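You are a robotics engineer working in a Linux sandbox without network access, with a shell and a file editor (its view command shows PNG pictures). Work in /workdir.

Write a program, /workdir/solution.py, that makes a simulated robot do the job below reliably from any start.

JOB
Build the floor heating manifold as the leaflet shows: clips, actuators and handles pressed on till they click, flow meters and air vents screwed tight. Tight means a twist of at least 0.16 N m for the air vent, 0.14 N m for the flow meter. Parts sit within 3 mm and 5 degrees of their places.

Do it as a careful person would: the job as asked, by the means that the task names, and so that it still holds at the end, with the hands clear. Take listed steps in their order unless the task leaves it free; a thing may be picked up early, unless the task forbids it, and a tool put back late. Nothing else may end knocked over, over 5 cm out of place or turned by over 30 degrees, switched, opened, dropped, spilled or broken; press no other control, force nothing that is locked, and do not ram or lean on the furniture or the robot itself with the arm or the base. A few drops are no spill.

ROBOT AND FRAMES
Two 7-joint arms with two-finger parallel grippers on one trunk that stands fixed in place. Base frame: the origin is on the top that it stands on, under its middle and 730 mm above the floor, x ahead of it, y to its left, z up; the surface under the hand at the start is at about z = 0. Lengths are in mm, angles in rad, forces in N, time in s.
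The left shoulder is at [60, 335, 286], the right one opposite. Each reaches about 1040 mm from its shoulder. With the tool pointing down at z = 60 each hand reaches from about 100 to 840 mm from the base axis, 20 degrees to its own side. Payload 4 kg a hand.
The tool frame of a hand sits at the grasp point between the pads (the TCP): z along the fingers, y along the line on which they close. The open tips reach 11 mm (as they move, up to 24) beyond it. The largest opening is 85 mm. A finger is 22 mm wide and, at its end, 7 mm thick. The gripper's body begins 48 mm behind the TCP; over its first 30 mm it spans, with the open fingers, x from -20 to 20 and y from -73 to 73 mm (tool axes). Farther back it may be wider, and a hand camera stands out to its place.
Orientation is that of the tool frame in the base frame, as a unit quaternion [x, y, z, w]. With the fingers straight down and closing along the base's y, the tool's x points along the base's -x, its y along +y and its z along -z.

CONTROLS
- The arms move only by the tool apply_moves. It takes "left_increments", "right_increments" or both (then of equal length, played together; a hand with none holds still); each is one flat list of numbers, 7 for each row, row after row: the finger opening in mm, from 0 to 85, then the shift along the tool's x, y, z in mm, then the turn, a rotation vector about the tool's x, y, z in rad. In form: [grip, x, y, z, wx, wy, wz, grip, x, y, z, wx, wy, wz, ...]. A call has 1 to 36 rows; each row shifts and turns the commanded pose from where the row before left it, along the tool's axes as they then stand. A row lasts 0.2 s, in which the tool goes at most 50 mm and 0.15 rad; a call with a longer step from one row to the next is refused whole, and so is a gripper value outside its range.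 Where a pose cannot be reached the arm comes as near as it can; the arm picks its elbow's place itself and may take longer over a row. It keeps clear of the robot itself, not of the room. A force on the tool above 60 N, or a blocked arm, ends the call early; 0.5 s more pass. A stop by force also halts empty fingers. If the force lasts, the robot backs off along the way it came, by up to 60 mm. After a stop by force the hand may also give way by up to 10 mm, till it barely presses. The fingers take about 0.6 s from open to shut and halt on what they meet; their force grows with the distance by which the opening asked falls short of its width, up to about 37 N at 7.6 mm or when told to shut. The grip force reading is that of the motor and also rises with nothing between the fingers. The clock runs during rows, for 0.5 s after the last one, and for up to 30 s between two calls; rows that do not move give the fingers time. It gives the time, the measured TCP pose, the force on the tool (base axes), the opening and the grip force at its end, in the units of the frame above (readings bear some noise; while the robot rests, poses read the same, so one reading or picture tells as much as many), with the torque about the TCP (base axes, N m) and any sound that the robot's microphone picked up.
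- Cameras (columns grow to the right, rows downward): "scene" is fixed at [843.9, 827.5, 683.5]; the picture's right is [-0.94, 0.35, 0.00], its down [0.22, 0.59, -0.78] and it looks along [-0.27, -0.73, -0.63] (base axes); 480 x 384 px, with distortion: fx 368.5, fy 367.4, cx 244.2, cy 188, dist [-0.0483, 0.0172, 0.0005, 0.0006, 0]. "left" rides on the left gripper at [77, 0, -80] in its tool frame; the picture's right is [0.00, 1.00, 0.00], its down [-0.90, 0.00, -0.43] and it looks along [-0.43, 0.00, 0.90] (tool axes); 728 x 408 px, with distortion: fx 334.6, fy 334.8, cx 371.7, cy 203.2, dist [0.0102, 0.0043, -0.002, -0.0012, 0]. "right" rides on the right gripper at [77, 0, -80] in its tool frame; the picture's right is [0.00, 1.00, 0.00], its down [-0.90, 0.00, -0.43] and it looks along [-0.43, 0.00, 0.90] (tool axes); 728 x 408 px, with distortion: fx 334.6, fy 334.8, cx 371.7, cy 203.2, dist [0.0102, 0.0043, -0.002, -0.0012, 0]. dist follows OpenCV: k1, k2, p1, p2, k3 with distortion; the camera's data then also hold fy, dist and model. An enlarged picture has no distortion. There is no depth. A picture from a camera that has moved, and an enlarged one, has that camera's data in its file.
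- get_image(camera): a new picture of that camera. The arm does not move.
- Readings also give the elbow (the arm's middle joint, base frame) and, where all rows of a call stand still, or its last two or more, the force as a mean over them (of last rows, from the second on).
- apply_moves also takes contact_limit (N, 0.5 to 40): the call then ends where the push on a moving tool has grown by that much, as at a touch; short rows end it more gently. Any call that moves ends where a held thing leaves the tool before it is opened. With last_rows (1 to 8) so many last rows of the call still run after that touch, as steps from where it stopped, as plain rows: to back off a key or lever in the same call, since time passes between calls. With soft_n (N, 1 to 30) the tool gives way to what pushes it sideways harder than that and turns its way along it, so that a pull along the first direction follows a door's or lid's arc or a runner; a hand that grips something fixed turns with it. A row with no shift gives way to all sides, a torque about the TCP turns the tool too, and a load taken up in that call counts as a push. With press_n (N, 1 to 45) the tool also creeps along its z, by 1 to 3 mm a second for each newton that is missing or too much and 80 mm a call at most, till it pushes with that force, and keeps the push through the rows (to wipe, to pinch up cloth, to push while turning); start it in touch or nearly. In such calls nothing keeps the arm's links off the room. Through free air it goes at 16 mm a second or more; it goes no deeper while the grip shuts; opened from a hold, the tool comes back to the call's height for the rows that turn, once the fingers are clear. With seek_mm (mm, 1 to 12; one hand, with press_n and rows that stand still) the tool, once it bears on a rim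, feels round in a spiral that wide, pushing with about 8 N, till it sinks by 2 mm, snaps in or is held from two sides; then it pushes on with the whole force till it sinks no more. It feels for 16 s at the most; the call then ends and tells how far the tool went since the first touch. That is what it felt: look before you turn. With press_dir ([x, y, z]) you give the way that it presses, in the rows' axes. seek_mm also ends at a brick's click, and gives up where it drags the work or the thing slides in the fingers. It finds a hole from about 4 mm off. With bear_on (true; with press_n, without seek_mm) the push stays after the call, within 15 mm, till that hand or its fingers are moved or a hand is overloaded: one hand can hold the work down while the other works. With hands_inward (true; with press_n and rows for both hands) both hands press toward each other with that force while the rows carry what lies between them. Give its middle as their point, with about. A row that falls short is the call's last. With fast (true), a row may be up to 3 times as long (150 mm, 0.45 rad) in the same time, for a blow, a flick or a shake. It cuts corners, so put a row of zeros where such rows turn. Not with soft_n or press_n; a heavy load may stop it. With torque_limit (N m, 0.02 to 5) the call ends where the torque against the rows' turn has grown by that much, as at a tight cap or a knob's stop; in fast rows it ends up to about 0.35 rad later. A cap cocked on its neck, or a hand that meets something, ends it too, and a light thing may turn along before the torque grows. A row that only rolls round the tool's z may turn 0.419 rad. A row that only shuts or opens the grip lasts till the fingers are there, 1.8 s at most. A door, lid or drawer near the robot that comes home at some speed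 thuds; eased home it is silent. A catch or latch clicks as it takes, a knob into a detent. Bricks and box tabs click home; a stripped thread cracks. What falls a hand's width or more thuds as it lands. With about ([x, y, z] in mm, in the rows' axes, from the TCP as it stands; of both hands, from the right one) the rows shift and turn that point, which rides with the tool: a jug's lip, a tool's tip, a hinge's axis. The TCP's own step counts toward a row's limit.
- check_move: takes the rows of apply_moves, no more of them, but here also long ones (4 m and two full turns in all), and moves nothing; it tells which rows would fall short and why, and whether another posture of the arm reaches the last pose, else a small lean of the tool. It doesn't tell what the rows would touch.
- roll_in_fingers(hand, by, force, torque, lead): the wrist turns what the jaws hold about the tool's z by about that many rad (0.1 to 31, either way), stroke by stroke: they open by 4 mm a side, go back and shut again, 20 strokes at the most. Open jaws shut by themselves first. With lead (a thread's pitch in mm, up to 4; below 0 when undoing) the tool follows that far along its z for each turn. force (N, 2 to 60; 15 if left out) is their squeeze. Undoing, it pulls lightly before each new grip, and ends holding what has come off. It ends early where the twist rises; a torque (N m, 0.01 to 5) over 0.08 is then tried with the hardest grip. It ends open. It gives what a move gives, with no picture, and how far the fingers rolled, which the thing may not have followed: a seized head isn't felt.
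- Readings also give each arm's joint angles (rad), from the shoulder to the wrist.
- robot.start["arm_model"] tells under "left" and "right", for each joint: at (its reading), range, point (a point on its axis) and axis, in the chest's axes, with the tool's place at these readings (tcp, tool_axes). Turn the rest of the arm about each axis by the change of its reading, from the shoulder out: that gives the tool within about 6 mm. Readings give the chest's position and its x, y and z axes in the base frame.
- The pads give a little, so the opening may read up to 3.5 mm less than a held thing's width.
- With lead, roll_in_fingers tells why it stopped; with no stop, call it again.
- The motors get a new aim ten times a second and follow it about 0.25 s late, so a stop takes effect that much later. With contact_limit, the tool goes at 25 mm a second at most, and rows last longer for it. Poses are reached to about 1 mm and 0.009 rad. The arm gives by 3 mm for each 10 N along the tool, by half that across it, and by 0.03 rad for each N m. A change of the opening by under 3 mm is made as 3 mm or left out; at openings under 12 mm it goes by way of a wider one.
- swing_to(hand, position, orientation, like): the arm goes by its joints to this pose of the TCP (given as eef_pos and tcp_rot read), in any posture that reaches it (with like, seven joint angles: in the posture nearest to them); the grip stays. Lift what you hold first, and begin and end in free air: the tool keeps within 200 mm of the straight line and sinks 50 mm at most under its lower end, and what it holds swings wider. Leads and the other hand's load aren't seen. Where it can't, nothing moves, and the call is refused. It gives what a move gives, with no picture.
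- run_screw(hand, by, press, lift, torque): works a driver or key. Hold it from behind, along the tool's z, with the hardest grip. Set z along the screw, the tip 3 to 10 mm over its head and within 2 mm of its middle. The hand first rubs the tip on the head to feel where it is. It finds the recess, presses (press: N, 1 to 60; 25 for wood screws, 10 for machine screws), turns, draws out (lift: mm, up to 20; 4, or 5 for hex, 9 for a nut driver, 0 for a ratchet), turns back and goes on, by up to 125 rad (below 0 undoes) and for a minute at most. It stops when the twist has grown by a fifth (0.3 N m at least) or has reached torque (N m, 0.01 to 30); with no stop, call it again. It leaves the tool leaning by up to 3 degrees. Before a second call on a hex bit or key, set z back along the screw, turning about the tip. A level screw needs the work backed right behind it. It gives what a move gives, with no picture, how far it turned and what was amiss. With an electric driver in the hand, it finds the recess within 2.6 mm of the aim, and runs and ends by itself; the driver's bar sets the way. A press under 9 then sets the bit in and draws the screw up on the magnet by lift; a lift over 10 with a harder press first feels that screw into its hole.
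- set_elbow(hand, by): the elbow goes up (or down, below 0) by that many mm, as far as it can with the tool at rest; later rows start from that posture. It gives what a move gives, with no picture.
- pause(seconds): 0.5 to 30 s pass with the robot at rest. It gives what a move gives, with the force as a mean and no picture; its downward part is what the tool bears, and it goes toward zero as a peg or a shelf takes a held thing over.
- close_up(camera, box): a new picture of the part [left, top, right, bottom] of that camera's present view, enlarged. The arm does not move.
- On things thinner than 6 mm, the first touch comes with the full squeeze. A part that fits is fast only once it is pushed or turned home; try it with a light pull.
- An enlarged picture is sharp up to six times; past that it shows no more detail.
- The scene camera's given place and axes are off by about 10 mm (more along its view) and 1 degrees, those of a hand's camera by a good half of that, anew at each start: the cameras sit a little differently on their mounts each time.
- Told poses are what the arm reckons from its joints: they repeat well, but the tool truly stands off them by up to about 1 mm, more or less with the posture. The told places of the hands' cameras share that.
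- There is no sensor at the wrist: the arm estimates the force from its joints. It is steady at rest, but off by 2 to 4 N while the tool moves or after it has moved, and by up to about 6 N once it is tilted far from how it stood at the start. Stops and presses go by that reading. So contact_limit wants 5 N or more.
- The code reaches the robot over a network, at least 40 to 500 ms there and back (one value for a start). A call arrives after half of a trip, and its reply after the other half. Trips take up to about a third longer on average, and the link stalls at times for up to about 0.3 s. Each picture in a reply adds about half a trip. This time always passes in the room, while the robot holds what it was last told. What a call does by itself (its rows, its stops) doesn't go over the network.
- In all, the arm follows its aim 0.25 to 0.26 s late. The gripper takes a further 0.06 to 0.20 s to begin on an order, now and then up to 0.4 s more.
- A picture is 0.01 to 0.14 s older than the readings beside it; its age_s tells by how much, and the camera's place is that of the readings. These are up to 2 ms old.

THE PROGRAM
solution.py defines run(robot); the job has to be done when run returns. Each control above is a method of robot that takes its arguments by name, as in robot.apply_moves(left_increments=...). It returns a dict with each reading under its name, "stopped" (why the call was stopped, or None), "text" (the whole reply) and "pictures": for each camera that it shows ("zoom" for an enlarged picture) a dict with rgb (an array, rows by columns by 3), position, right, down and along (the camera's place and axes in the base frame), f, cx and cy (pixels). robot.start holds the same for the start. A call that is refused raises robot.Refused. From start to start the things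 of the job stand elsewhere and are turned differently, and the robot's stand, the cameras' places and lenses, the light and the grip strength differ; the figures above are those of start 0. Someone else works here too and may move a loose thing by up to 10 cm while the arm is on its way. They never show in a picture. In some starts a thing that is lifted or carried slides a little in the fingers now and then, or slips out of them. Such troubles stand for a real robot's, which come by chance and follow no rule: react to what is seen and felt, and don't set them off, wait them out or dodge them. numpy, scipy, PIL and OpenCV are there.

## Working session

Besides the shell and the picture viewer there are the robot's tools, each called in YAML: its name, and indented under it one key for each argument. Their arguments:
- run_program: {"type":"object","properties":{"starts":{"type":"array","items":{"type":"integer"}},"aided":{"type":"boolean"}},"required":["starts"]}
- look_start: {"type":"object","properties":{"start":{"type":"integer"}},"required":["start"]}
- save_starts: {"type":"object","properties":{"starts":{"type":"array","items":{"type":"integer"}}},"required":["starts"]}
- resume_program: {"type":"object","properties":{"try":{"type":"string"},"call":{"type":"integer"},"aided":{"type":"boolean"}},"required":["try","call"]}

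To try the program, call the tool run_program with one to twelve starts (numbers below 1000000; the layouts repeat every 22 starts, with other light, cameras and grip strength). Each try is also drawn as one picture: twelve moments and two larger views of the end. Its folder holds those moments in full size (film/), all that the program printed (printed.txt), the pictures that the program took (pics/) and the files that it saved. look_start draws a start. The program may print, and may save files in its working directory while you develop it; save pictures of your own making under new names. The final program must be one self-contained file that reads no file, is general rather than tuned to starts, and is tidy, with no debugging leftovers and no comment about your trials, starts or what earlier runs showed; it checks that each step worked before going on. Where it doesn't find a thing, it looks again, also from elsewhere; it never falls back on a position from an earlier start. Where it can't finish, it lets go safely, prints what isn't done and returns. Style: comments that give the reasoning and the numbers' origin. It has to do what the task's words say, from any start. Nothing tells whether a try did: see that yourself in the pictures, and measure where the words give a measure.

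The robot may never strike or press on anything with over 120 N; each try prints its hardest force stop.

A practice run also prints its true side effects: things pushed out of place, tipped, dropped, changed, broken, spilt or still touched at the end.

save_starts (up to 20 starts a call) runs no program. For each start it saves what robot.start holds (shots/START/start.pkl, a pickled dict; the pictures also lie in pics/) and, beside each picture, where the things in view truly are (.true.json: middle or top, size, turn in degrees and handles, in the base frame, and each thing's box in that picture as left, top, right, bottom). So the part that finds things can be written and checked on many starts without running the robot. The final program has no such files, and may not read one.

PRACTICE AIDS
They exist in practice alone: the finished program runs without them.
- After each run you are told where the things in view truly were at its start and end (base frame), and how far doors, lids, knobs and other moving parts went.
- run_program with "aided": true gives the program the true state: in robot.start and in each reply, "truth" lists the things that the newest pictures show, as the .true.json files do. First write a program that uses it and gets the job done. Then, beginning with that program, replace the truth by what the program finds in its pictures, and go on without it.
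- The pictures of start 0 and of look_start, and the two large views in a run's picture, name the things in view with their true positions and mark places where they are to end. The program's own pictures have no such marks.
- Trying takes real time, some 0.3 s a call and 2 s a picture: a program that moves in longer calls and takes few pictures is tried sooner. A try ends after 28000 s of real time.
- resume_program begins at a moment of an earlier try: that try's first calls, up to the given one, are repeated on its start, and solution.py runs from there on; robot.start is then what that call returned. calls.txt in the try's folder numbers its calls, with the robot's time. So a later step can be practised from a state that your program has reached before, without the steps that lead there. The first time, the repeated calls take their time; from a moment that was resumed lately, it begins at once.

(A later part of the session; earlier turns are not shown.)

View /workdir/v/m1.png

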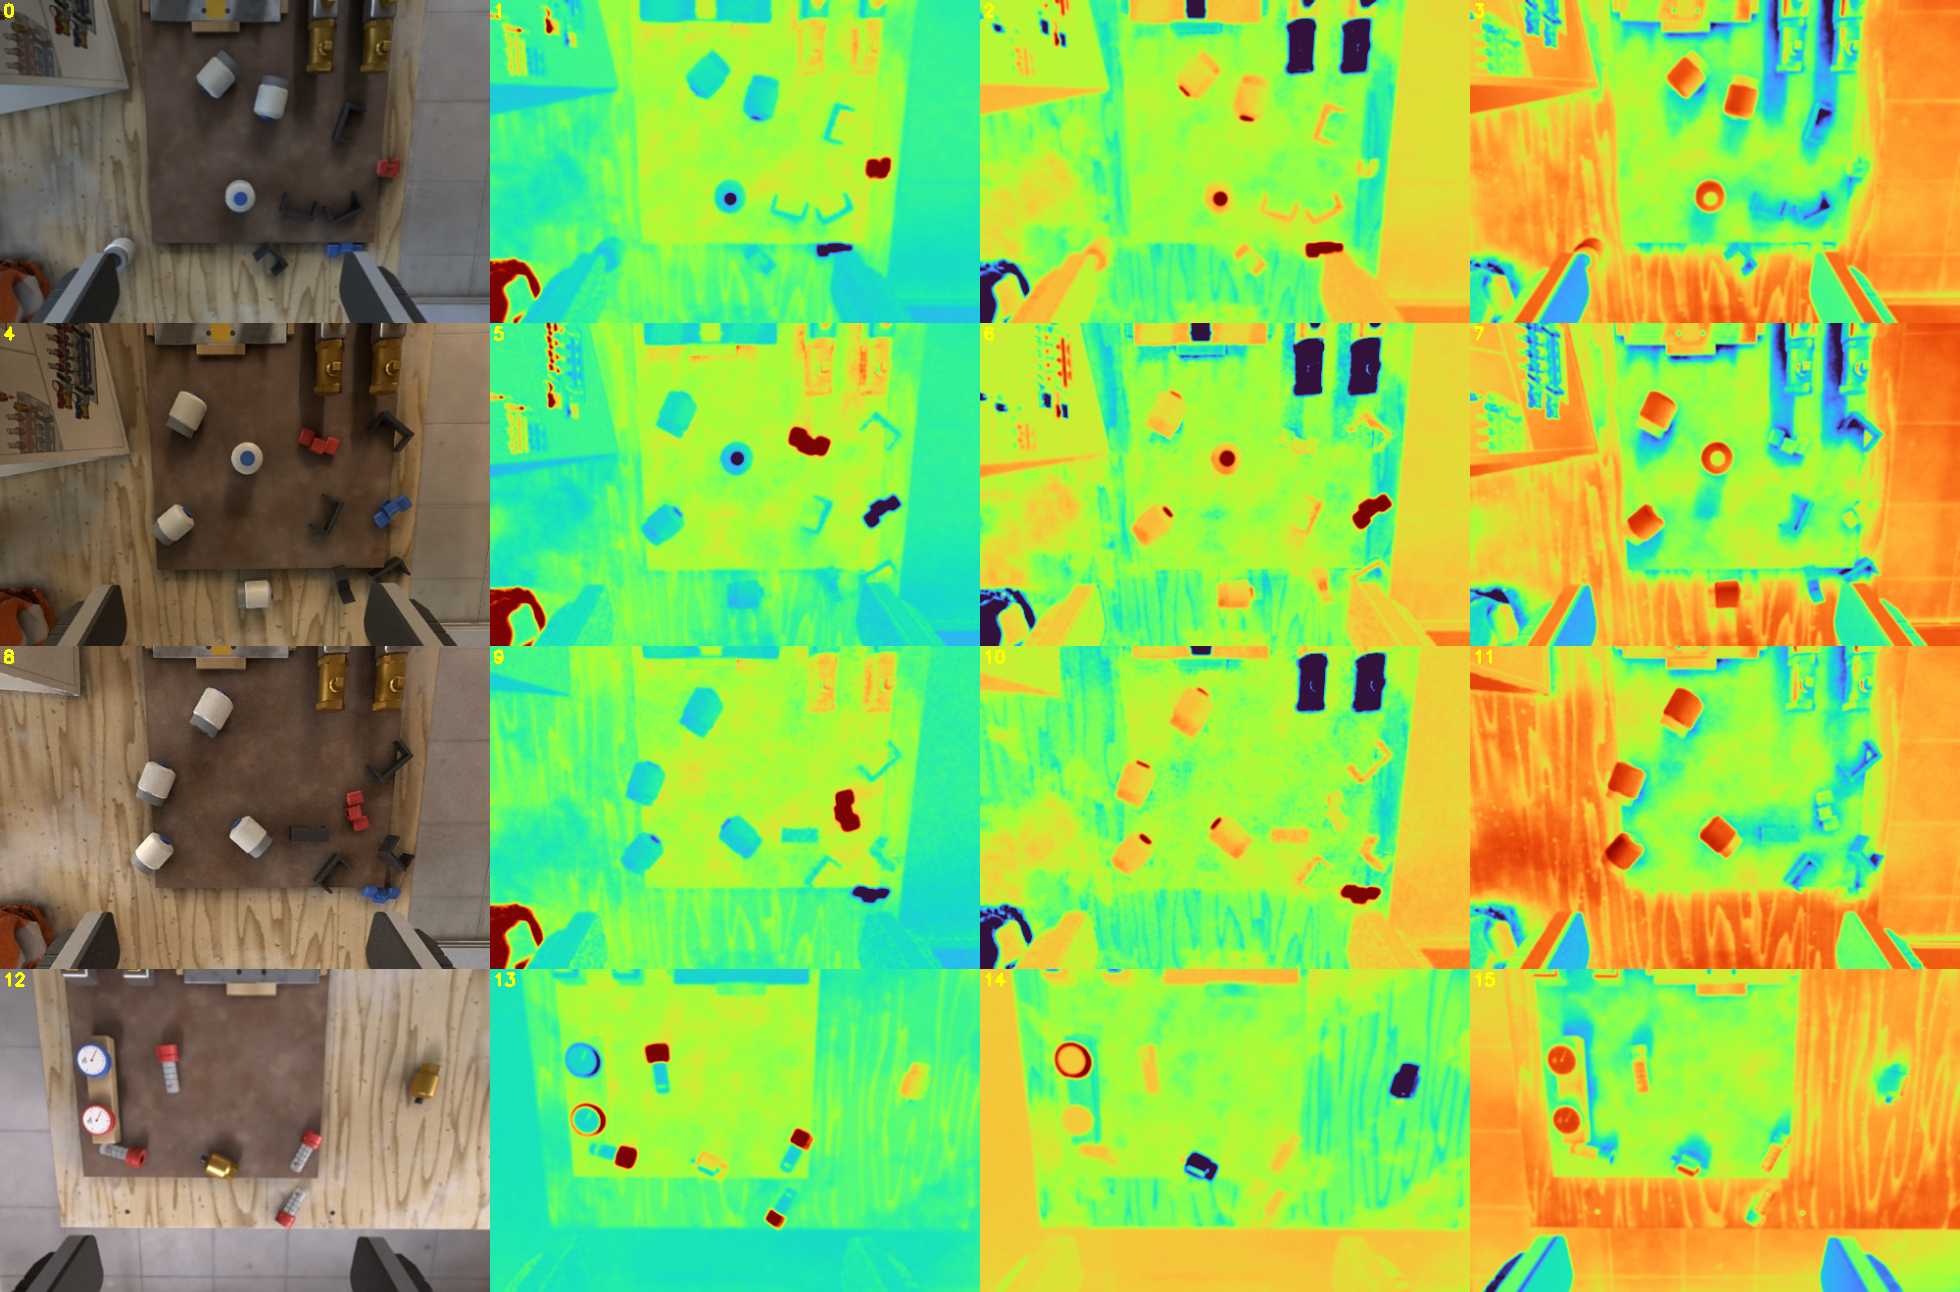

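```bash
cd /workdir; ls; ls dev runs
```

```text
dev
pics
runs
shots
solution.py
start0
tool_mont.py
v
dev:
00_head.py
10_geom.py
ba.py
ba2.py
base0.py
c1.py
c2.py
cal0.pkl
d1.py
d2.py
d3.py
d4.py
dimfit.py
orth.py
views0.pkl

runs:
002_start1
003_start0
004_start0
005_start0
006_start0
007_start0
008_start0
009_start0
009_start1
009_start2
009_start3
009_start4
009_start5
009_start6
009_start7
009_start8
009_start9
```

```bash
cd /workdir; cat dev/00_head.py dev/10_geom.py; echo ------; cat dev/base0.py
```

```text
import functools
import itertools

import cv2
import numpy as np
from scipy.spatial import ConvexHull, cKDTree
from scipy.spatial.transform import Rotation
# ---------------------------------------------------------------------------------------------
# Frames and solids.  Lengths are in mm, poses are 4 x 4 matrices.
# ---------------------------------------------------------------------------------------------

X, Y, Z = np.eye(3)


def unit(v):
    v = np.asarray(v, float)
    return v / np.linalg.norm(v, axis=-1, keepdims=True)


def wrap(angle):
    return (angle + np.pi) % (2 * np.pi) - np.pi


def pose(p=(0, 0, 0), R=np.eye(3)):
    T = np.eye(4)
    T[:3, :3], T[:3, 3] = R, p
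    return T


def shift(x=0.0, y=0.0, z=0.0):
    return pose((x, y, z))


def turn(axis, angle=1.0):
    return pose(R=cv2.Rodrigues(np.asarray(axis, float) * angle)[0])


def nudge(x):
    """The pose of a shift x[:3] and a rotation vector x[3:]."""
    return pose(x[:3], turn(x[3:6])[:3, :3])


def inv(T):
    return pose(-T[:3, :3].T @ T[:3, 3], T[:3, :3].T)


def apply(T, points):
    return np.asarray(points, float) @ T[:3, :3].T + T[:3, 3]


def rotvec(T):
    return Rotation.from_matrix(T[:3, :3]).as_rotvec()


def yaw_of(T):
    return np.arctan2(T[1, 0], T[0, 0])


def angle_between(a, b):
    return np.arccos(np.clip(unit(a) @ unit(b), -1, 1))


def tip_onto(a, b):
    """The shortest turn that takes direction a to direction b."""
    axis = np.cross(a, b)
    if np.linalg.norm(axis) < 1e-9:
        axis = np.cross(a, [0.3, 0.5, 0.8])
    return turn(unit(axis), angle_between(a, b))


def box(xs, ys, zs, edge=0.0):
    """Corner points of a box whose edges are rounded with the radius edge."""
    lo, hi = np.sort([xs, ys, zs], axis=1).T
    signs = np.array(list(itertools.product((-1, 1), repeat=3)))
    corners = (lo + hi) / 2 + signs * ((hi - lo) / 2 - edge)
    if not edge:
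        return corners
    octant = unit([v for v in itertools.product((0, 1), repeat=3) if any(v)])
    return (corners[:, None] + edge * signs[:, None] * octant).reshape(-1, 3)


def lathe(profile, at=(0, 0), sides=24, phase=0.0):
    """Corner points of a solid turned about an upright axis; profile is a list of (radius, z)."""
    a = phase + np.arange(sides) * 2 * np.pi / sides
    return np.array([(at[0] + r * np.cos(t), at[1] + r * np.sin(t), z) for r, z in profile for t in a])


def hexagon(across_flats, zs, at=(0, 0), phase=np.pi / 6):
    return lathe([(across_flats / np.sqrt(3), z) for z in zs], at, 6, phase)


class Shape:
    """A union of convex solids, each given as (colour, corner points).

    A solid of colour None hides things and takes up room, but its outline isn't looked for.
    """

    def __init__(self, solids):
        self.solids = solids
        self.colours = [colour for colour, _ in solids]
        self.corners = np.vstack([points for _, points in solids])
        self.first_corner = np.cumsum([0] + [len(points) for _, points in solids])
        faces = [np.unique(ConvexHull(points).equations.round(5), axis=0) for _, points in solids]
        self.faces = np.vstack(faces).astype(np.float32)
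        self.first_face = np.cumsum([0] + [len(f) for f in faces])[:-1]
        self.middle = (self.corners.min(0) + self.corners.max(0)) / 2
        self.radius = np.linalg.norm(self.corners - self.middle, axis=1).max()

    def cast(self, origin, rays):
        """For each ray, the multiple of it at which it meets the shape (inf: never) and the solid."""
        slope = rays.astype(np.float32) @ self.faces[:, :3].T
        slope[slope == 0] = 1e-9
        t = -(self.faces @ np.append(origin, 1).astype(np.float32)) / slope
        enter = np.maximum.reduceat(np.where(slope < 0, t, -np.inf), self.first_face, axis=1)
        leave = np.minimum.reduceat(np.where(slope > 0, t, np.inf), self.first_face, axis=1)
        enter[(enter > leave) | (enter < 0)] = np.inf
        return enter.min(1), np.where(np.isfinite(enter.min(1)), enter.argmin(1), -1)

    def gap(self, points):
        """Distance from points to the shape: below 0 inside, and a little short near corners."""
        d = points.astype(np.float32) @ self.faces[:, :3].T + self.faces[:, 3]
        return np.maximum.reduceat(d, self.first_face, axis=1).min(1)
------
import numpy as np, cv2, pickle
from scipy.spatial.transform import Rotation as Rot
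def unit(v):
    v=np.asarray(v,float); return v/np.linalg.norm(v)
def down(yaw=0.0, pitch=0.0):
    return Rot.from_euler('z',yaw).as_matrix()@Rot.from_euler('y',pitch).as_matrix()@np.diag([-1.,1,-1])
class Arm:
    def __init__(s,robot,side,st):
        s.r=robot; s.side=side; s.st=st
        s.sync(); s.grip=85.
    def sync(s):
        d=s.st['d']; s.p=np.array(d[s.side+'_eef_pos'],float); s.R=Rot.from_quat(d[s.side+'_tcp_rot']).as_matrix()
    def upd(s,d):
        s.st['d']={**s.st['d'],**d}; return d
    def rows(s,p,R,grip,step=45,turn=0.14):
        rv=Rot.from_matrix(s.R.T@R).as_rotvec(); n=max(1,int(np.ceil(max(np.linalg.norm(p-s.p)/step,np.linalg.norm(rv)/turn))))
        out=[]
        for i in range(n):
            Ri=s.R@Rot.from_rotvec(rv*i/n).as_matrix()
            out.append([grip,*(Ri.T@(p-s.p)/n),*(rv/n)])
        return out
    def go(s,p=None,R=None,grip=None,step=45,turn=0.14,**kw):
        p=s.p if p is None else np.array(p,float); R=s.R if R is None else R
        if grip is not None: s.grip=grip
        rows=s.rows(p,R,s.grip,step,turn)
        for i in range(0,len(rows),36):
            d=s.upd(s.r.apply_moves(**{s.side+'_increments':[float(x) for r in rows[i:i+36] for x in r]},**kw))
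            if d['stopped']: print('STOP',d['stopped']); break
        s.sync()
        return d
    def swing(s,p,R,like=None):
        kw={} if like is None else {'like':list(like)}
        d=s.upd(s.r.swing_to(hand=s.side,position=[float(x) for x in p],orientation=[float(x) for x in Rot.from_matrix(R).as_quat()],**kw)); s.sync(); return d
def proj(pic,P):
    q=np.array([pic['right'],pic['down'],pic['along']])@(np.array(P,float)-pic['position'])
    return np.array([pic['cx']+pic['f']*q[0]/q[2],pic['cy']+pic['f']*q[1]/q[2]]),q[2]
def zoomat(robot,arm,P,size,log=None,name=''):
    d=arm.st['d']; R=arm.R
    pic=dict(position=arm.p+R@[77,0,-80],right=R@[0,1,0],down=R@[-.903,0,-.429],along=R@[-.429,0,.903],f=334.6,cx=371.7,cy=203.2)
    (u,v),z=proj(pic,P); h=max(34,size/2*334.6/z); w=h*728/408
    u=np.clip(u,w,728-w); v=np.clip(v,h,408-h)
    r=robot.close_up(camera=arm.side,box=[int(u-w),int(v-h),int(u+w),int(v+h)])
    if log is not None: log.append((name,arm.side,arm.p.copy(),arm.R.copy(),r['pictures']['zoom']))
    return r
def lookat(arm,P,dist,yaw,elev,off=0.25):
    # camera at distance dist from P, sight line elev below horizontal, P seen 'off' rad above the picture's middle
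    pitch=-(np.pi/2-elev-0.4434+off)
    R=down(yaw,pitch)
    sight=Rot.from_euler('z',yaw).as_matrix()@[np.cos(elev),0,-np.sin(elev)]
    c=np.array(P,float)-dist*sight
    return c-R@[77,0,-80],R
UPPER,FORE,HAND=420.8,314.4,309.5
LIM_LO=np.array([-3.054,-2.199,-3.054,0.035,-3.054,-2.042,-3.054]); LIM_HI=np.array([3.054,2.199,3.054,2.531,3.054,2.042,3.054])
def zyz(M):
    return np.stack([np.arctan2(M[...,1,2],M[...,0,2]),np.arccos(np.clip(M[...,2,2],-1,1)),np.arctan2(M[...,2,1],-M[...,2,0])],-1)
def wrap(a): return (a+np.pi)%(2*np.pi)-np.pi
def ik(side,p,R,sw=np.radians(np.arange(-75,76,15))):
    sg=1 if side=='left' else -1
    s=np.array([60,335*sg,286.]); w=p-HAND*R[:,2]; d=w-s; D=np.linalg.norm(d); d=d/D
    c=(D*D-UPPER**2-FORE**2)/(2*UPPER*FORE)
    if abs(c)>1: return np.zeros((0,7)),np.zeros(0)
    a=(D*D+UPPER**2-FORE**2)/(2*D); r=np.sqrt(UPPER**2-a*a)
    up=unit(np.array([0,0,1.])-d[2]*d); out=np.cross(up,d)*sg
    e=s+a*d+r*(np.cos(sw)[:,None]*up+np.sin(sw)[:,None]*out)
    u=(e-s)/UPPER; v=(w-e)/FORE; n=np.cross(u,v); n/=np.linalg.norm(n,axis=1,keepdims=True)
    A=zyz(np.stack([np.cross(n,u),n,u],-1)); F=np.stack([np.cross(n,v),n,v],-1)
    B=zyz(F.transpose(0,2,1)@R@np.diag([-1,-1,1.]))
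    q=[np.column_stack([A,np.full(len(sw),np.arccos(c)),b]) for b in (B,wrap(B*[1,-1,1]+[np.pi,0,np.pi]))]
    q=np.vstack(q)*np.array([-sg,1,sg,1,sg,1,sg])
    return q,np.minimum(q-LIM_LO,LIM_HI-q).min(1)
def best_q(side,p,R,cur):
    q,m=ik(side,np.array(p,float),R)
    if not len(q): return None,-1
    sw=np.abs(np.tile(np.radians(np.arange(-75,76,15)),2)-0.15)
    cost=10*np.maximum(0,0.35-m)+sw+0.1*np.abs(q-cur).sum(1)+100*(m<0.03)+0.5*(q[:,5]<0)
    return q[np.argmin(cost)],m[np.argmin(cost)]
def fly(A,p,R):
    q,m=best_q(A.side,p,R,np.array(A.st['d'][A.side+'_joint angles']))
    if m<0.02: print('no ik',p); return None
    t=A.st['d']['clock']
    try: d=A.swing(p,R,q)
    except Exception as e:
        print('refused',e,np.round(q,2),m); return None
    print(A.side,np.round(p),'err',np.round(A.p-p,1),'dq',np.round(d[A.side+'_joint angles']-q,2),'t',round(d['clock']-t,1),d['stopped'])
    return d
```

```bash
cd /workdir; cat dev/dimfit.py; echo ------; cat dev/d1.py; echo -----; cat dev/d2.py; echo ----; cat dev/d3.py; echo ----; cat dev/d4.py
```

```text
# dev only: fit dimensions of parametrised shapes on calibrated views
import sys,pickle; sys.path.insert(0,".")
exec(open('dev/00_head.py').read()); exec(open('dev/10_geom.py').read())
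from scipy.optimize import least_squares
from tool_mont import mont
np.set_printoptions(precision=2,suppress=True,linewidth=170)
class V:
    def __init__(s,name,pic,x):
        s.name=name
        M=np.array([pic['right'],pic['down'],pic['along']]).T; u,_,v=np.linalg.svd(M)
        s.T=pose(pic['position'],u@v)@nudge(x); s.f=pic['f']; s.c=np.array([pic['cx'],pic['cy']]); rgb=pic['rgb']
        if 'dist' in pic:
            K=np.array([[s.f,0,s.c[0]],[0,pic['fy'],s.c[1]],[0,0,1]]); K2=K.copy(); K2[1,1]=s.f
            rgb=cv2.undistort(rgb,K,np.array(pic['dist']),None,K2)
        s.rgb=rgb; s.log=np.log(cv2.GaussianBlur(rgb.astype('f4'),(0,0),0.8)+15)
    def px(s,q): return s.c+s.f*q[...,:2]/q[...,2:]
def outline(sh,C,v,spacing=6):
    q=apply(C,sh.corners)
    if q[:,2].min()<20: return None
    uv=v.px(q); I=[];J=[];W=[];S=[];N=[]
    for k,col in enumerate(sh.colours):
        if col is None: continue
        a=sh.first_corner[k]; h=cv2.convexHull(uv[a:sh.first_corner[k+1]].astype('f4'),returnPoints=False)[:,0]+a
        h2=np.roll(h,-1); e=uv[h2]-uv[h]; L=np.linalg.norm(e,axis=1); cum=np.r_[0,np.cumsum(L)]
        s=np.arange(spacing/2,cum[-1],spacing); i=np.searchsorted(cum,s)-1
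        I.append(h[i]);J.append(h2[i]);W.append((s-cum[i])/L[i]);S.append(np.full(len(s),k));N.append(np.c_[e[i,1],-e[i,0]]/L[i,None])
    I,J,W,S,N=map(np.concatenate,(I,J,W,S,N))
    p=v.px(q[I]*(1-W[:,None])+q[J]*W[:,None]); ok=(p>8).all(1)&(p<[720,400]).all(1)
    I,J,W,S,N,p=[a[ok] for a in (I,J,W,S,N,p)]
    if len(I)<5: return None
    Ci=inv(C); hit=[sh.cast(Ci[:3,3],np.c_[(p+d*N-v.c)/v.f,np.ones(len(p))]@Ci[:3,:3].T)[1] for d in (-1.0,2.0)]
    cols=np.array([str(c) for c in sh.colours]+['-'])
    ok=(hit[0]==S)&(cols[hit[1]]!=cols[S])
    if ok.sum()<5: return None
    return [a[ok] for a in (I,J,W,S,N,p)]
def search(v,p,N,sig):
    L=int(np.ceil(2.5*sig))+2; s=np.arange(-L,L+1); T=N[:,::-1]*[1,-1]
    prof=sum(cv2.remap(v.log,(p[:,None]+s[:,None]*N[:,None]+t*T[:,None]).astype('f4'),None,cv2.INTER_LINEAR,borderMode=cv2.BORDER_REPLICATE) for t in (-1.5,0,1.5))/3
    g=np.linalg.norm(prof[:,2:]-prof[:,:-2],axis=2); a,b,c=g[:,:-2],g[:,1:-1],g[:,2:]
    off=s[2:-2]+0.5*(a-c)/np.minimum(a-2*b+c,-1e-6)
    w=np.where((b>=a)&(b>c),b*b/(b*b+0.15**2)*np.exp(-0.5*(off/sig)**2),0); k=w.argmax(1); r=np.arange(len(p))
    return np.where(w[r,k]>0,off[r,k],0),w[r,k]
def fit(build,par,free,insts,views,sigs=(2,1.5,1,0.7,0.5,0.4,0.3),vshift=0.3,show=None,cols=4,scale=0.66):
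    # insts: list of poses; views: list of (inst index, V)
    par=dict(par); insts=list(insts); sh2=np.zeros((len(views),2))
    for sig in sigs:
        sh=Shape(build(par)); obs=[]
        for k,(i,v) in enumerate(views):
            C=inv(v.T)@insts[i]; o=outline(sh,shift(*sh2[k])@C,v)
            if o is None: continue
            I,J,W,S,N,p=o; sc=v.f/np.linalg.norm(apply(C,sh.middle)); off,w=search(v,p,N,max(1,sig*sc))
            obs.append((k,i,v,I,J,W[:,None],N,p+off[:,None]*N,np.sqrt(w)/sc))
        n=len(free); m=len(insts)
        def res(x):
            P=np.vstack([s[1] for s in build({**par,**{f:par[f]+d for f,d in zip(free,x)}})]); out=[]
            for k,i,v,I,J,W,N,t,w in obs:
                T=insts[i]@nudge(x[n+6*i:n+6*i+6]*[1,1,1,.02,.02,.02]); d=sh2[k]+x[n+6*m+2*k:][:2]
                out.append(((v.px(apply(shift(*d)@inv(v.T)@T,P[I]*(1-W)+P[J]*W))-t)*N).sum(1)*w)
            return np.concatenate(out+[x[:n+6*m]*0.2,(sh2.ravel()+x[n+6*m:])*0.4/vshift])
        r=least_squares(res,np.zeros(n+6*m+2*len(views)),loss='soft_l1',f_scale=max(sig/2,0.15),max_nfev=4); x=r.x
        for f,d in zip(free,x): par[f]+=d
        insts=[T@nudge(x[n+6*i:n+6*i+6]*[1,1,1,.02,.02,.02]) for i,T in enumerate(insts)]; sh2+=x[n+6*m:].reshape(-1,2)
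    print({f:round(float(par[f]),2) for f in free},'med',np.median(np.abs(r.fun)).round(3),'vs',np.abs(sh2).mean().round(2))
    for T in insts: print('  at',T[:3,3],'mid',apply(T,sh.middle),'z',T[:3,2],'x',T[:3,0])
    if show:
        sh=Shape(build(par)); ims=[]
        for k,(i,v) in enumerate(views):
            o=outline(sh,shift(*sh2[k])@inv(v.T)@insts[i],v,5)
            if o is None: continue
            im=v.rgb[:,:,::-1].copy()
            for p in o[5]: cv2.circle(im,tuple(np.round(p*16).astype(int)),16,(0,255,0),-1,cv2.LINE_AA,4)
            ims.append(im)
        mont(ims[:cols*3],cols,show,scale)
    return par,insts
ALL=[V(*v) for v in pickle.load(open('dev/views0.pkl','rb'))]
def seeing(P,fmin=700,margin=60):
    out=[]
    for v in ALL:
        q=apply(inv(v.T),P); p=v.px(q)
        if v.f>fmin and q[2]>0 and (p>margin).all() and (p<np.array([728,408])-margin).all(): out.append(v)
    return out
def lying(mid,axis,h): return pose(mid)@tip_onto(Z,unit(axis))@shift(z=-h)
------
exec(open('dev/dimfit.py').read())
def vent(p): return [(None,lathe([(11,0),(11,p['h1'])])),('brass',lathe([(11,p['h1']),(p['r'],p['h2']),(p['r'],p['h3']),(p['r']-1,p['h3']+1.5),(5,p['h4'])])),('dark',lathe([(p['rc'],p['h4']-1),(p['rc'],49),(p['rc']-1,50)]))]
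P=[554,279,30]; vs=seeing(P); print(len(vs))
fit(vent,dict(h1=12,h2=15,h3=39,h4=43,r=15,rc=4.5),['h2','h3','h4','r','rc'],[lying(P,[-.37,.93,0],25)],[(0,v) for v in vs],show='v/a1.png')
def meter(p): return [('red',lathe([(p['r'],0),(p['r'],p['h'])])),('glass',lathe([(p['rg'],p['h']),(p['rg'],p['H']-1),(p['rg']-1,p['H'])]))]
P=[421,269,26]; vs=seeing(P); print(len(vs))
fit(meter,dict(r=12.5,h=18,rg=8,H=56),['r','h','rg','H'],[lying(P,[.98,-.15,-.12],28)],[(0,v) for v in vs],show='v/a2.png')
def act(p): return [('grey',lathe([(p['rc'],0),(p['rc'],p['h1'])])),('white',lathe([(p['r']-1,p['h1']),(p['r'],p['h1']+1.5),(p['r'],p['h2']),(p['r2'],p['h3']),(9,p['h4'])])),('blue',lathe([(p['rb'],47),(p['rb'],50)]))]
Ps=[[485,-222,40],[497,-413,19]]
fit(act,dict(rc=16.5,h1=12,r=19,h2=42,r2=16,h3=46.5,h4=48.5,rb=8),['rc','h1','r','h2','r2','h4','rb'],[lying(Ps[0],Z,25),lying(Ps[1],[1,0,0],25)],[(i,v) for i in (0,1) for v in seeing(Ps[i])[:6]],show='v/a3.png')
mont(['v/a1.png'],1,'v/m1.png',0.8,False)
cv2.imwrite('v/m1.png',np.vstack([cv2.imread('v/a1.png')[:269],cv2.imread('v/a2.png')[:269],cv2.imread('v/a3.png')]))
-----
exec(open('dev/dimfit.py').read())
def clip(p): return [('dark',box((-p['w'],p['w']),(-p['o'],p['o']),(p['h'],p['H']),0.7))]+[('dark',box((-p['w'],p['w']),(s*p['i'],s*p['o2']),(0,p['h']+0.5),0.7)) for s in (-1,1)]
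P=[593,-297,24]; vs=seeing(P,margin=90); print(len(vs))
a=np.radians(69); y=np.array([np.cos(a),np.sin(a),0]); z=np.array([np.sin(a),-np.cos(a),0])
T=pose(P,np.c_[np.cross(y,z),y,z])@shift(z=-14)
fit(clip,dict(w=9,o=24,o2=24,i=20.5,h=24,H=28),['w','o','o2','i','h','H'],[T],[(0,v) for v in vs],show='v/a1.png')
def handle(p,c='red'): return [(c,box((-p['a'],p['a']),(-p['a'],p['a']),(0,p['h0']),0.6)),(c,box((-p['a'],p['a']),(-p['a'],p['a']),(p['h0']-.1,p['h']),1.5))]+[(c,box((s*p['x0'],s*p['x1']),(-p['t'],p['t']),(p['z0'],p['z1']),p['e'])) for s in (-1,1)]
par=dict(a=8,h0=10,h=14,x0=8,x1=25,t=3.5,z0=6,z1=24,e=2.5)
def search_pose(sh,P,vs,mask):
    best=[]
    rng=np.random.default_rng(0); Rs=Rotation.random(6000,random_state=1).as_matrix()
    pts=rng.uniform(sh.corners.min(0),sh.corners.max(0),(1500,3)); pts=pts[sh.gap(pts)<0]; c=pts.mean(0); pts=pts[:150]-c
    A=np.zeros((3,3));b=np.zeros(3);Ms=[]
    for v in vs:
        m=mask(v).astype('u1'); n,lab,st,ce=cv2.connectedComponentsWithStats(m); q=v.px(apply(inv(v.T),P)); k=1+np.argmin(np.linalg.norm(ce[1:]-q,axis=1)+1000*(st[1:,4]<800))
        d=unit(v.T[:3,:3]@np.r_[(ce[k]-v.c)/v.f,1]); Q=np.eye(3)-np.outer(d,d); A+=Q; b+=Q@v.T[:3,3]; Ms.append(cv2.GaussianBlur((lab==k).astype('f4'),(0,0),5))
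    P=np.linalg.solve(A,b); sc=0
    for v,m in zip(vs,Ms): sc=sc+cv2.remap(m,v.px(apply(inv(v.T),P+pts@Rs.transpose(0,2,1))).astype('f4'),None,cv2.INTER_LINEAR).mean(1)
    return pose(P,Rs[sc.argmax()])@shift(*-c)
sh=Shape(handle(par)); Ps=[[590,-195,24],[690,-290,20]]; VS=[seeing(P,margin=90) for P in Ps]
Ts=[search_pose(sh,Ps[0],VS[0],lambda v:v.log[...,0]-v.log[...,1]>0.7),search_pose(sh,Ps[1],VS[1],lambda v:v.log[...,2]-v.log[...,0]>0.3)]
fit(handle,par,list(par),Ts,[(i,v) for i in (0,1) for v in VS[i][:4]],sigs=(3,2,2,1.5,1,.7,.5,.4,.3),show='v/a2.png')
def th(p): return [('ring',lathe([(p['r'],p['h0']),(p['r'],p['h1']),(p['r']-1.2,32)],sides=32)),('face',lathe([(p['rf'],32),(p['rf'],32.1)],sides=32))]
Ps=[[642,313,36],[642,383,36]]
fit(th,dict(r=19,h0=19,h1=30.8,rf=16),['r','h0','rf'],[shift(*P[:2],20) for P in Ps],[(i,v) for i in (0,1) for v in seeing(Ps[i])[:4]],show='v/a3.png')
cv2.imwrite('v/m1.png',np.vstack([cv2.imread('v/a1.png')[:269],cv2.imread('v/a2.png'),cv2.imread('v/a3.png')[:269]]))
----
exec(open('dev/dimfit.py').read())
def handle(p,c='red'): return [(c,box((-p['a'],p['a']),(-p['a'],p['a']),(0,p['h0']),0.6)),(c,box((-p['a'],p['a']),(-p['a'],p['a']),(p['h0']-.1,p['h']),1.5))]+[(c,box((s*p['x0'],s*p['x1']),(-p['t'],p['t']),(p['z0'],p['z1']),p['e'])) for s in (-1,1)]
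par=dict(a=8,h0=11,h=15,x0=8,x1=26,t=3.5,z0=5,z1=24,e=2.5)
def fr(mid,z,x):
    z=unit(z); x=unit(x-z*(z@x)); return pose(mid,np.c_[x,np.cross(z,x),z])@shift(z=-12)
Ps=[[580,-203,22],[682,-293,20]]; VS=[seeing(P,margin=90)[2:] if i==0 else seeing(P,margin=90) for i,P in enumerate(Ps)]
Ts=[fr([579.7,-203,22.3],[.32,.93,.1],np.array([-.95,.33,0])),fr([683,-294,20],[.58,-.81,-0.2],np.array([.8,.58,-.25]))]
fit(handle,par,list(par),Ts,[(i,v) for i in (0,1) for v in VS[i][:4]],sigs=(3,3,2,2,1.5,1,.7,.5,.4,.3),show='v/a2.png')
def plate(p):
    s=[('plate',box((-p['L'],p['L']),(-p['W'],p['W']),(0,3)))]
    s+=[(c,box((-p['sl'],p['sl']),(k*p['sv']-p['sw'],k*p['sv']+p['sw']),(3,3.05))) for c,k in (('red',1),('blue',-1))]
    s+=[('yellow',box((p['t0'],p['t1']),(-12,12),(3,3.05)))]
    for a in (-1,1):
        s+=[('hole',lathe([(3.4,3),(3.4,3.05)],(a*p['hu'],b*15),8)) for b in (-1,1)]
        for b in (-1,1):
            us=(a*p['su']-p['w'],a*p['su']+p['w']); v=b*p['sv2']
            s+=[('dark',box(us,(v-p['o'],v+p['o']),(3,p['h']),0.6))]+[('dark',box(us,(v+k*p['i'],v+k*p['o']),(p['h']-1,p['H']),0.6)) for k in (-1,1)]
    return s
par=dict(L=150,W=82,sl=80,sv=48,sw=6,t0=-148,t1=-124,hu=139,su=111,w=9,sv2=48,o=19.7,i=16,h=25,H=45)
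T=pose([454,68.3,15])@turn(Z,np.pi/2)
vs=[v for v in ALL[:40] if v.name.startswith('sad')]
fit(plate,par,list(par),[T],[(0,v) for v in vs[4:16]+vs[:4]+vs[16:]],sigs=(3,3,2,2,1.5,1,.7,.5,.4,.3),show='v/a1.png')
cv2.imwrite('v/m1.png',np.vstack([cv2.imread('v/a2.png')[269:],cv2.imread('v/a1.png')]))
----
exec(open('dev/dimfit.py').read())
def along_u(pts): return pts[:,[2,0,1]]
def bar(p,c):
    s=[('steel',box((p['u0'],p['u1']),(-15,15),(-p['th'],0),3))]
    s+=[(c,box((u-p['sq'],u+p['sq']),(-10,10),(0,0.1))) for u in (-50,0,50)]
    for u in (-75,-25,25,75):
        s+=[('brass',hexagon(p['af'],(0,p['hh']),(u,0)))]
        if c=='red': s+=[('stud',lathe([(p['rs'],p['hh']),(p['rs'],p['hs']-0.8),(p['rs']-0.8,p['hs'])],(u,0)))]
        else: s+=[('blue',lathe([(p['rb'],p['hh']),(p['rb'],p['hb1']),(p['rb2'],p['hb'])],(u,0)))]
    s+=[('brass',hexagon(p['afv'],(0,p['hhv']),(p['uv'],0))),('stud',lathe([(p['rv'],p['hhv']),(p['rv'],p['hv']-.8),(p['rv']-.8,p['hv'])],(p['uv'],0)))]
    s+=[('brass',hexagon(p['aft'],(0,p['ht']),(p['ut'],0))),('hole',hexagon(p['afh'],(p['ht'],p['ht']+.05),(p['ut'],0)))]
    s+=[('stud',box((p['us']-p['sp'],p['us']+p['sp']),(-p['sp'],p['sp']),(p['hc'],p['hsp'])))]
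    s+=[('brass',lathe([(p['rc'],-5),(p['rc'],p['hc'])],(p['us'],0)))]
    s+=[('brass',along_u(lathe([(p['rvb'],p['ue']+1),(p['rvb'],p['u0'])],(0,-15))))]
    s+=[('brass',along_u(hexagon(p['afb'],(p['ue'],p['ue']+7),(0,-15)))),('brass',along_u(hexagon(p['afb'],(p['u0']-8,p['u0']-1),(0,-15))))]
    return s
par=dict(u0=-160,u1=160,th=30,sq=8,af=22.6,hh=4,rs=5.9,hs=12,rb=10.5,rb2=9,hb1=11,hb=14,afv=20,hhv=4,uv=145,rv=4.9,hv=14,aft=14.7,ht=20,ut=-143,afh=6.3,us=-193,sp=4,hc=5,hsp=15,rc=7,rvb=13,ue=-217,afb=26)
vs=[v for v in ALL[:40] if v.name in('valve','mid','end')]
for c,x,o in (('red',582,'a1'),('blue',648,'a2')):
    T=pose([x+.5,68,66])@turn(Z,np.pi/2)
    free=[k for k in par if k not in (('rb','rb2','hb1','hb','th') if c=='red' else ('rs','hs','th'))]
    par,_=fit(lambda p:bar(p,c),par,free,[T],[(0,v) for v in vs],sigs=(1,1,.7,.5,.4,.3),show=f'v/{o}.png',cols=3,scale=0.9)
cv2.imwrite('v/m1.png',np.vstack([cv2.imread('v/a1.png')[:367],cv2.imread('v/a2.png')[367:]]))
```

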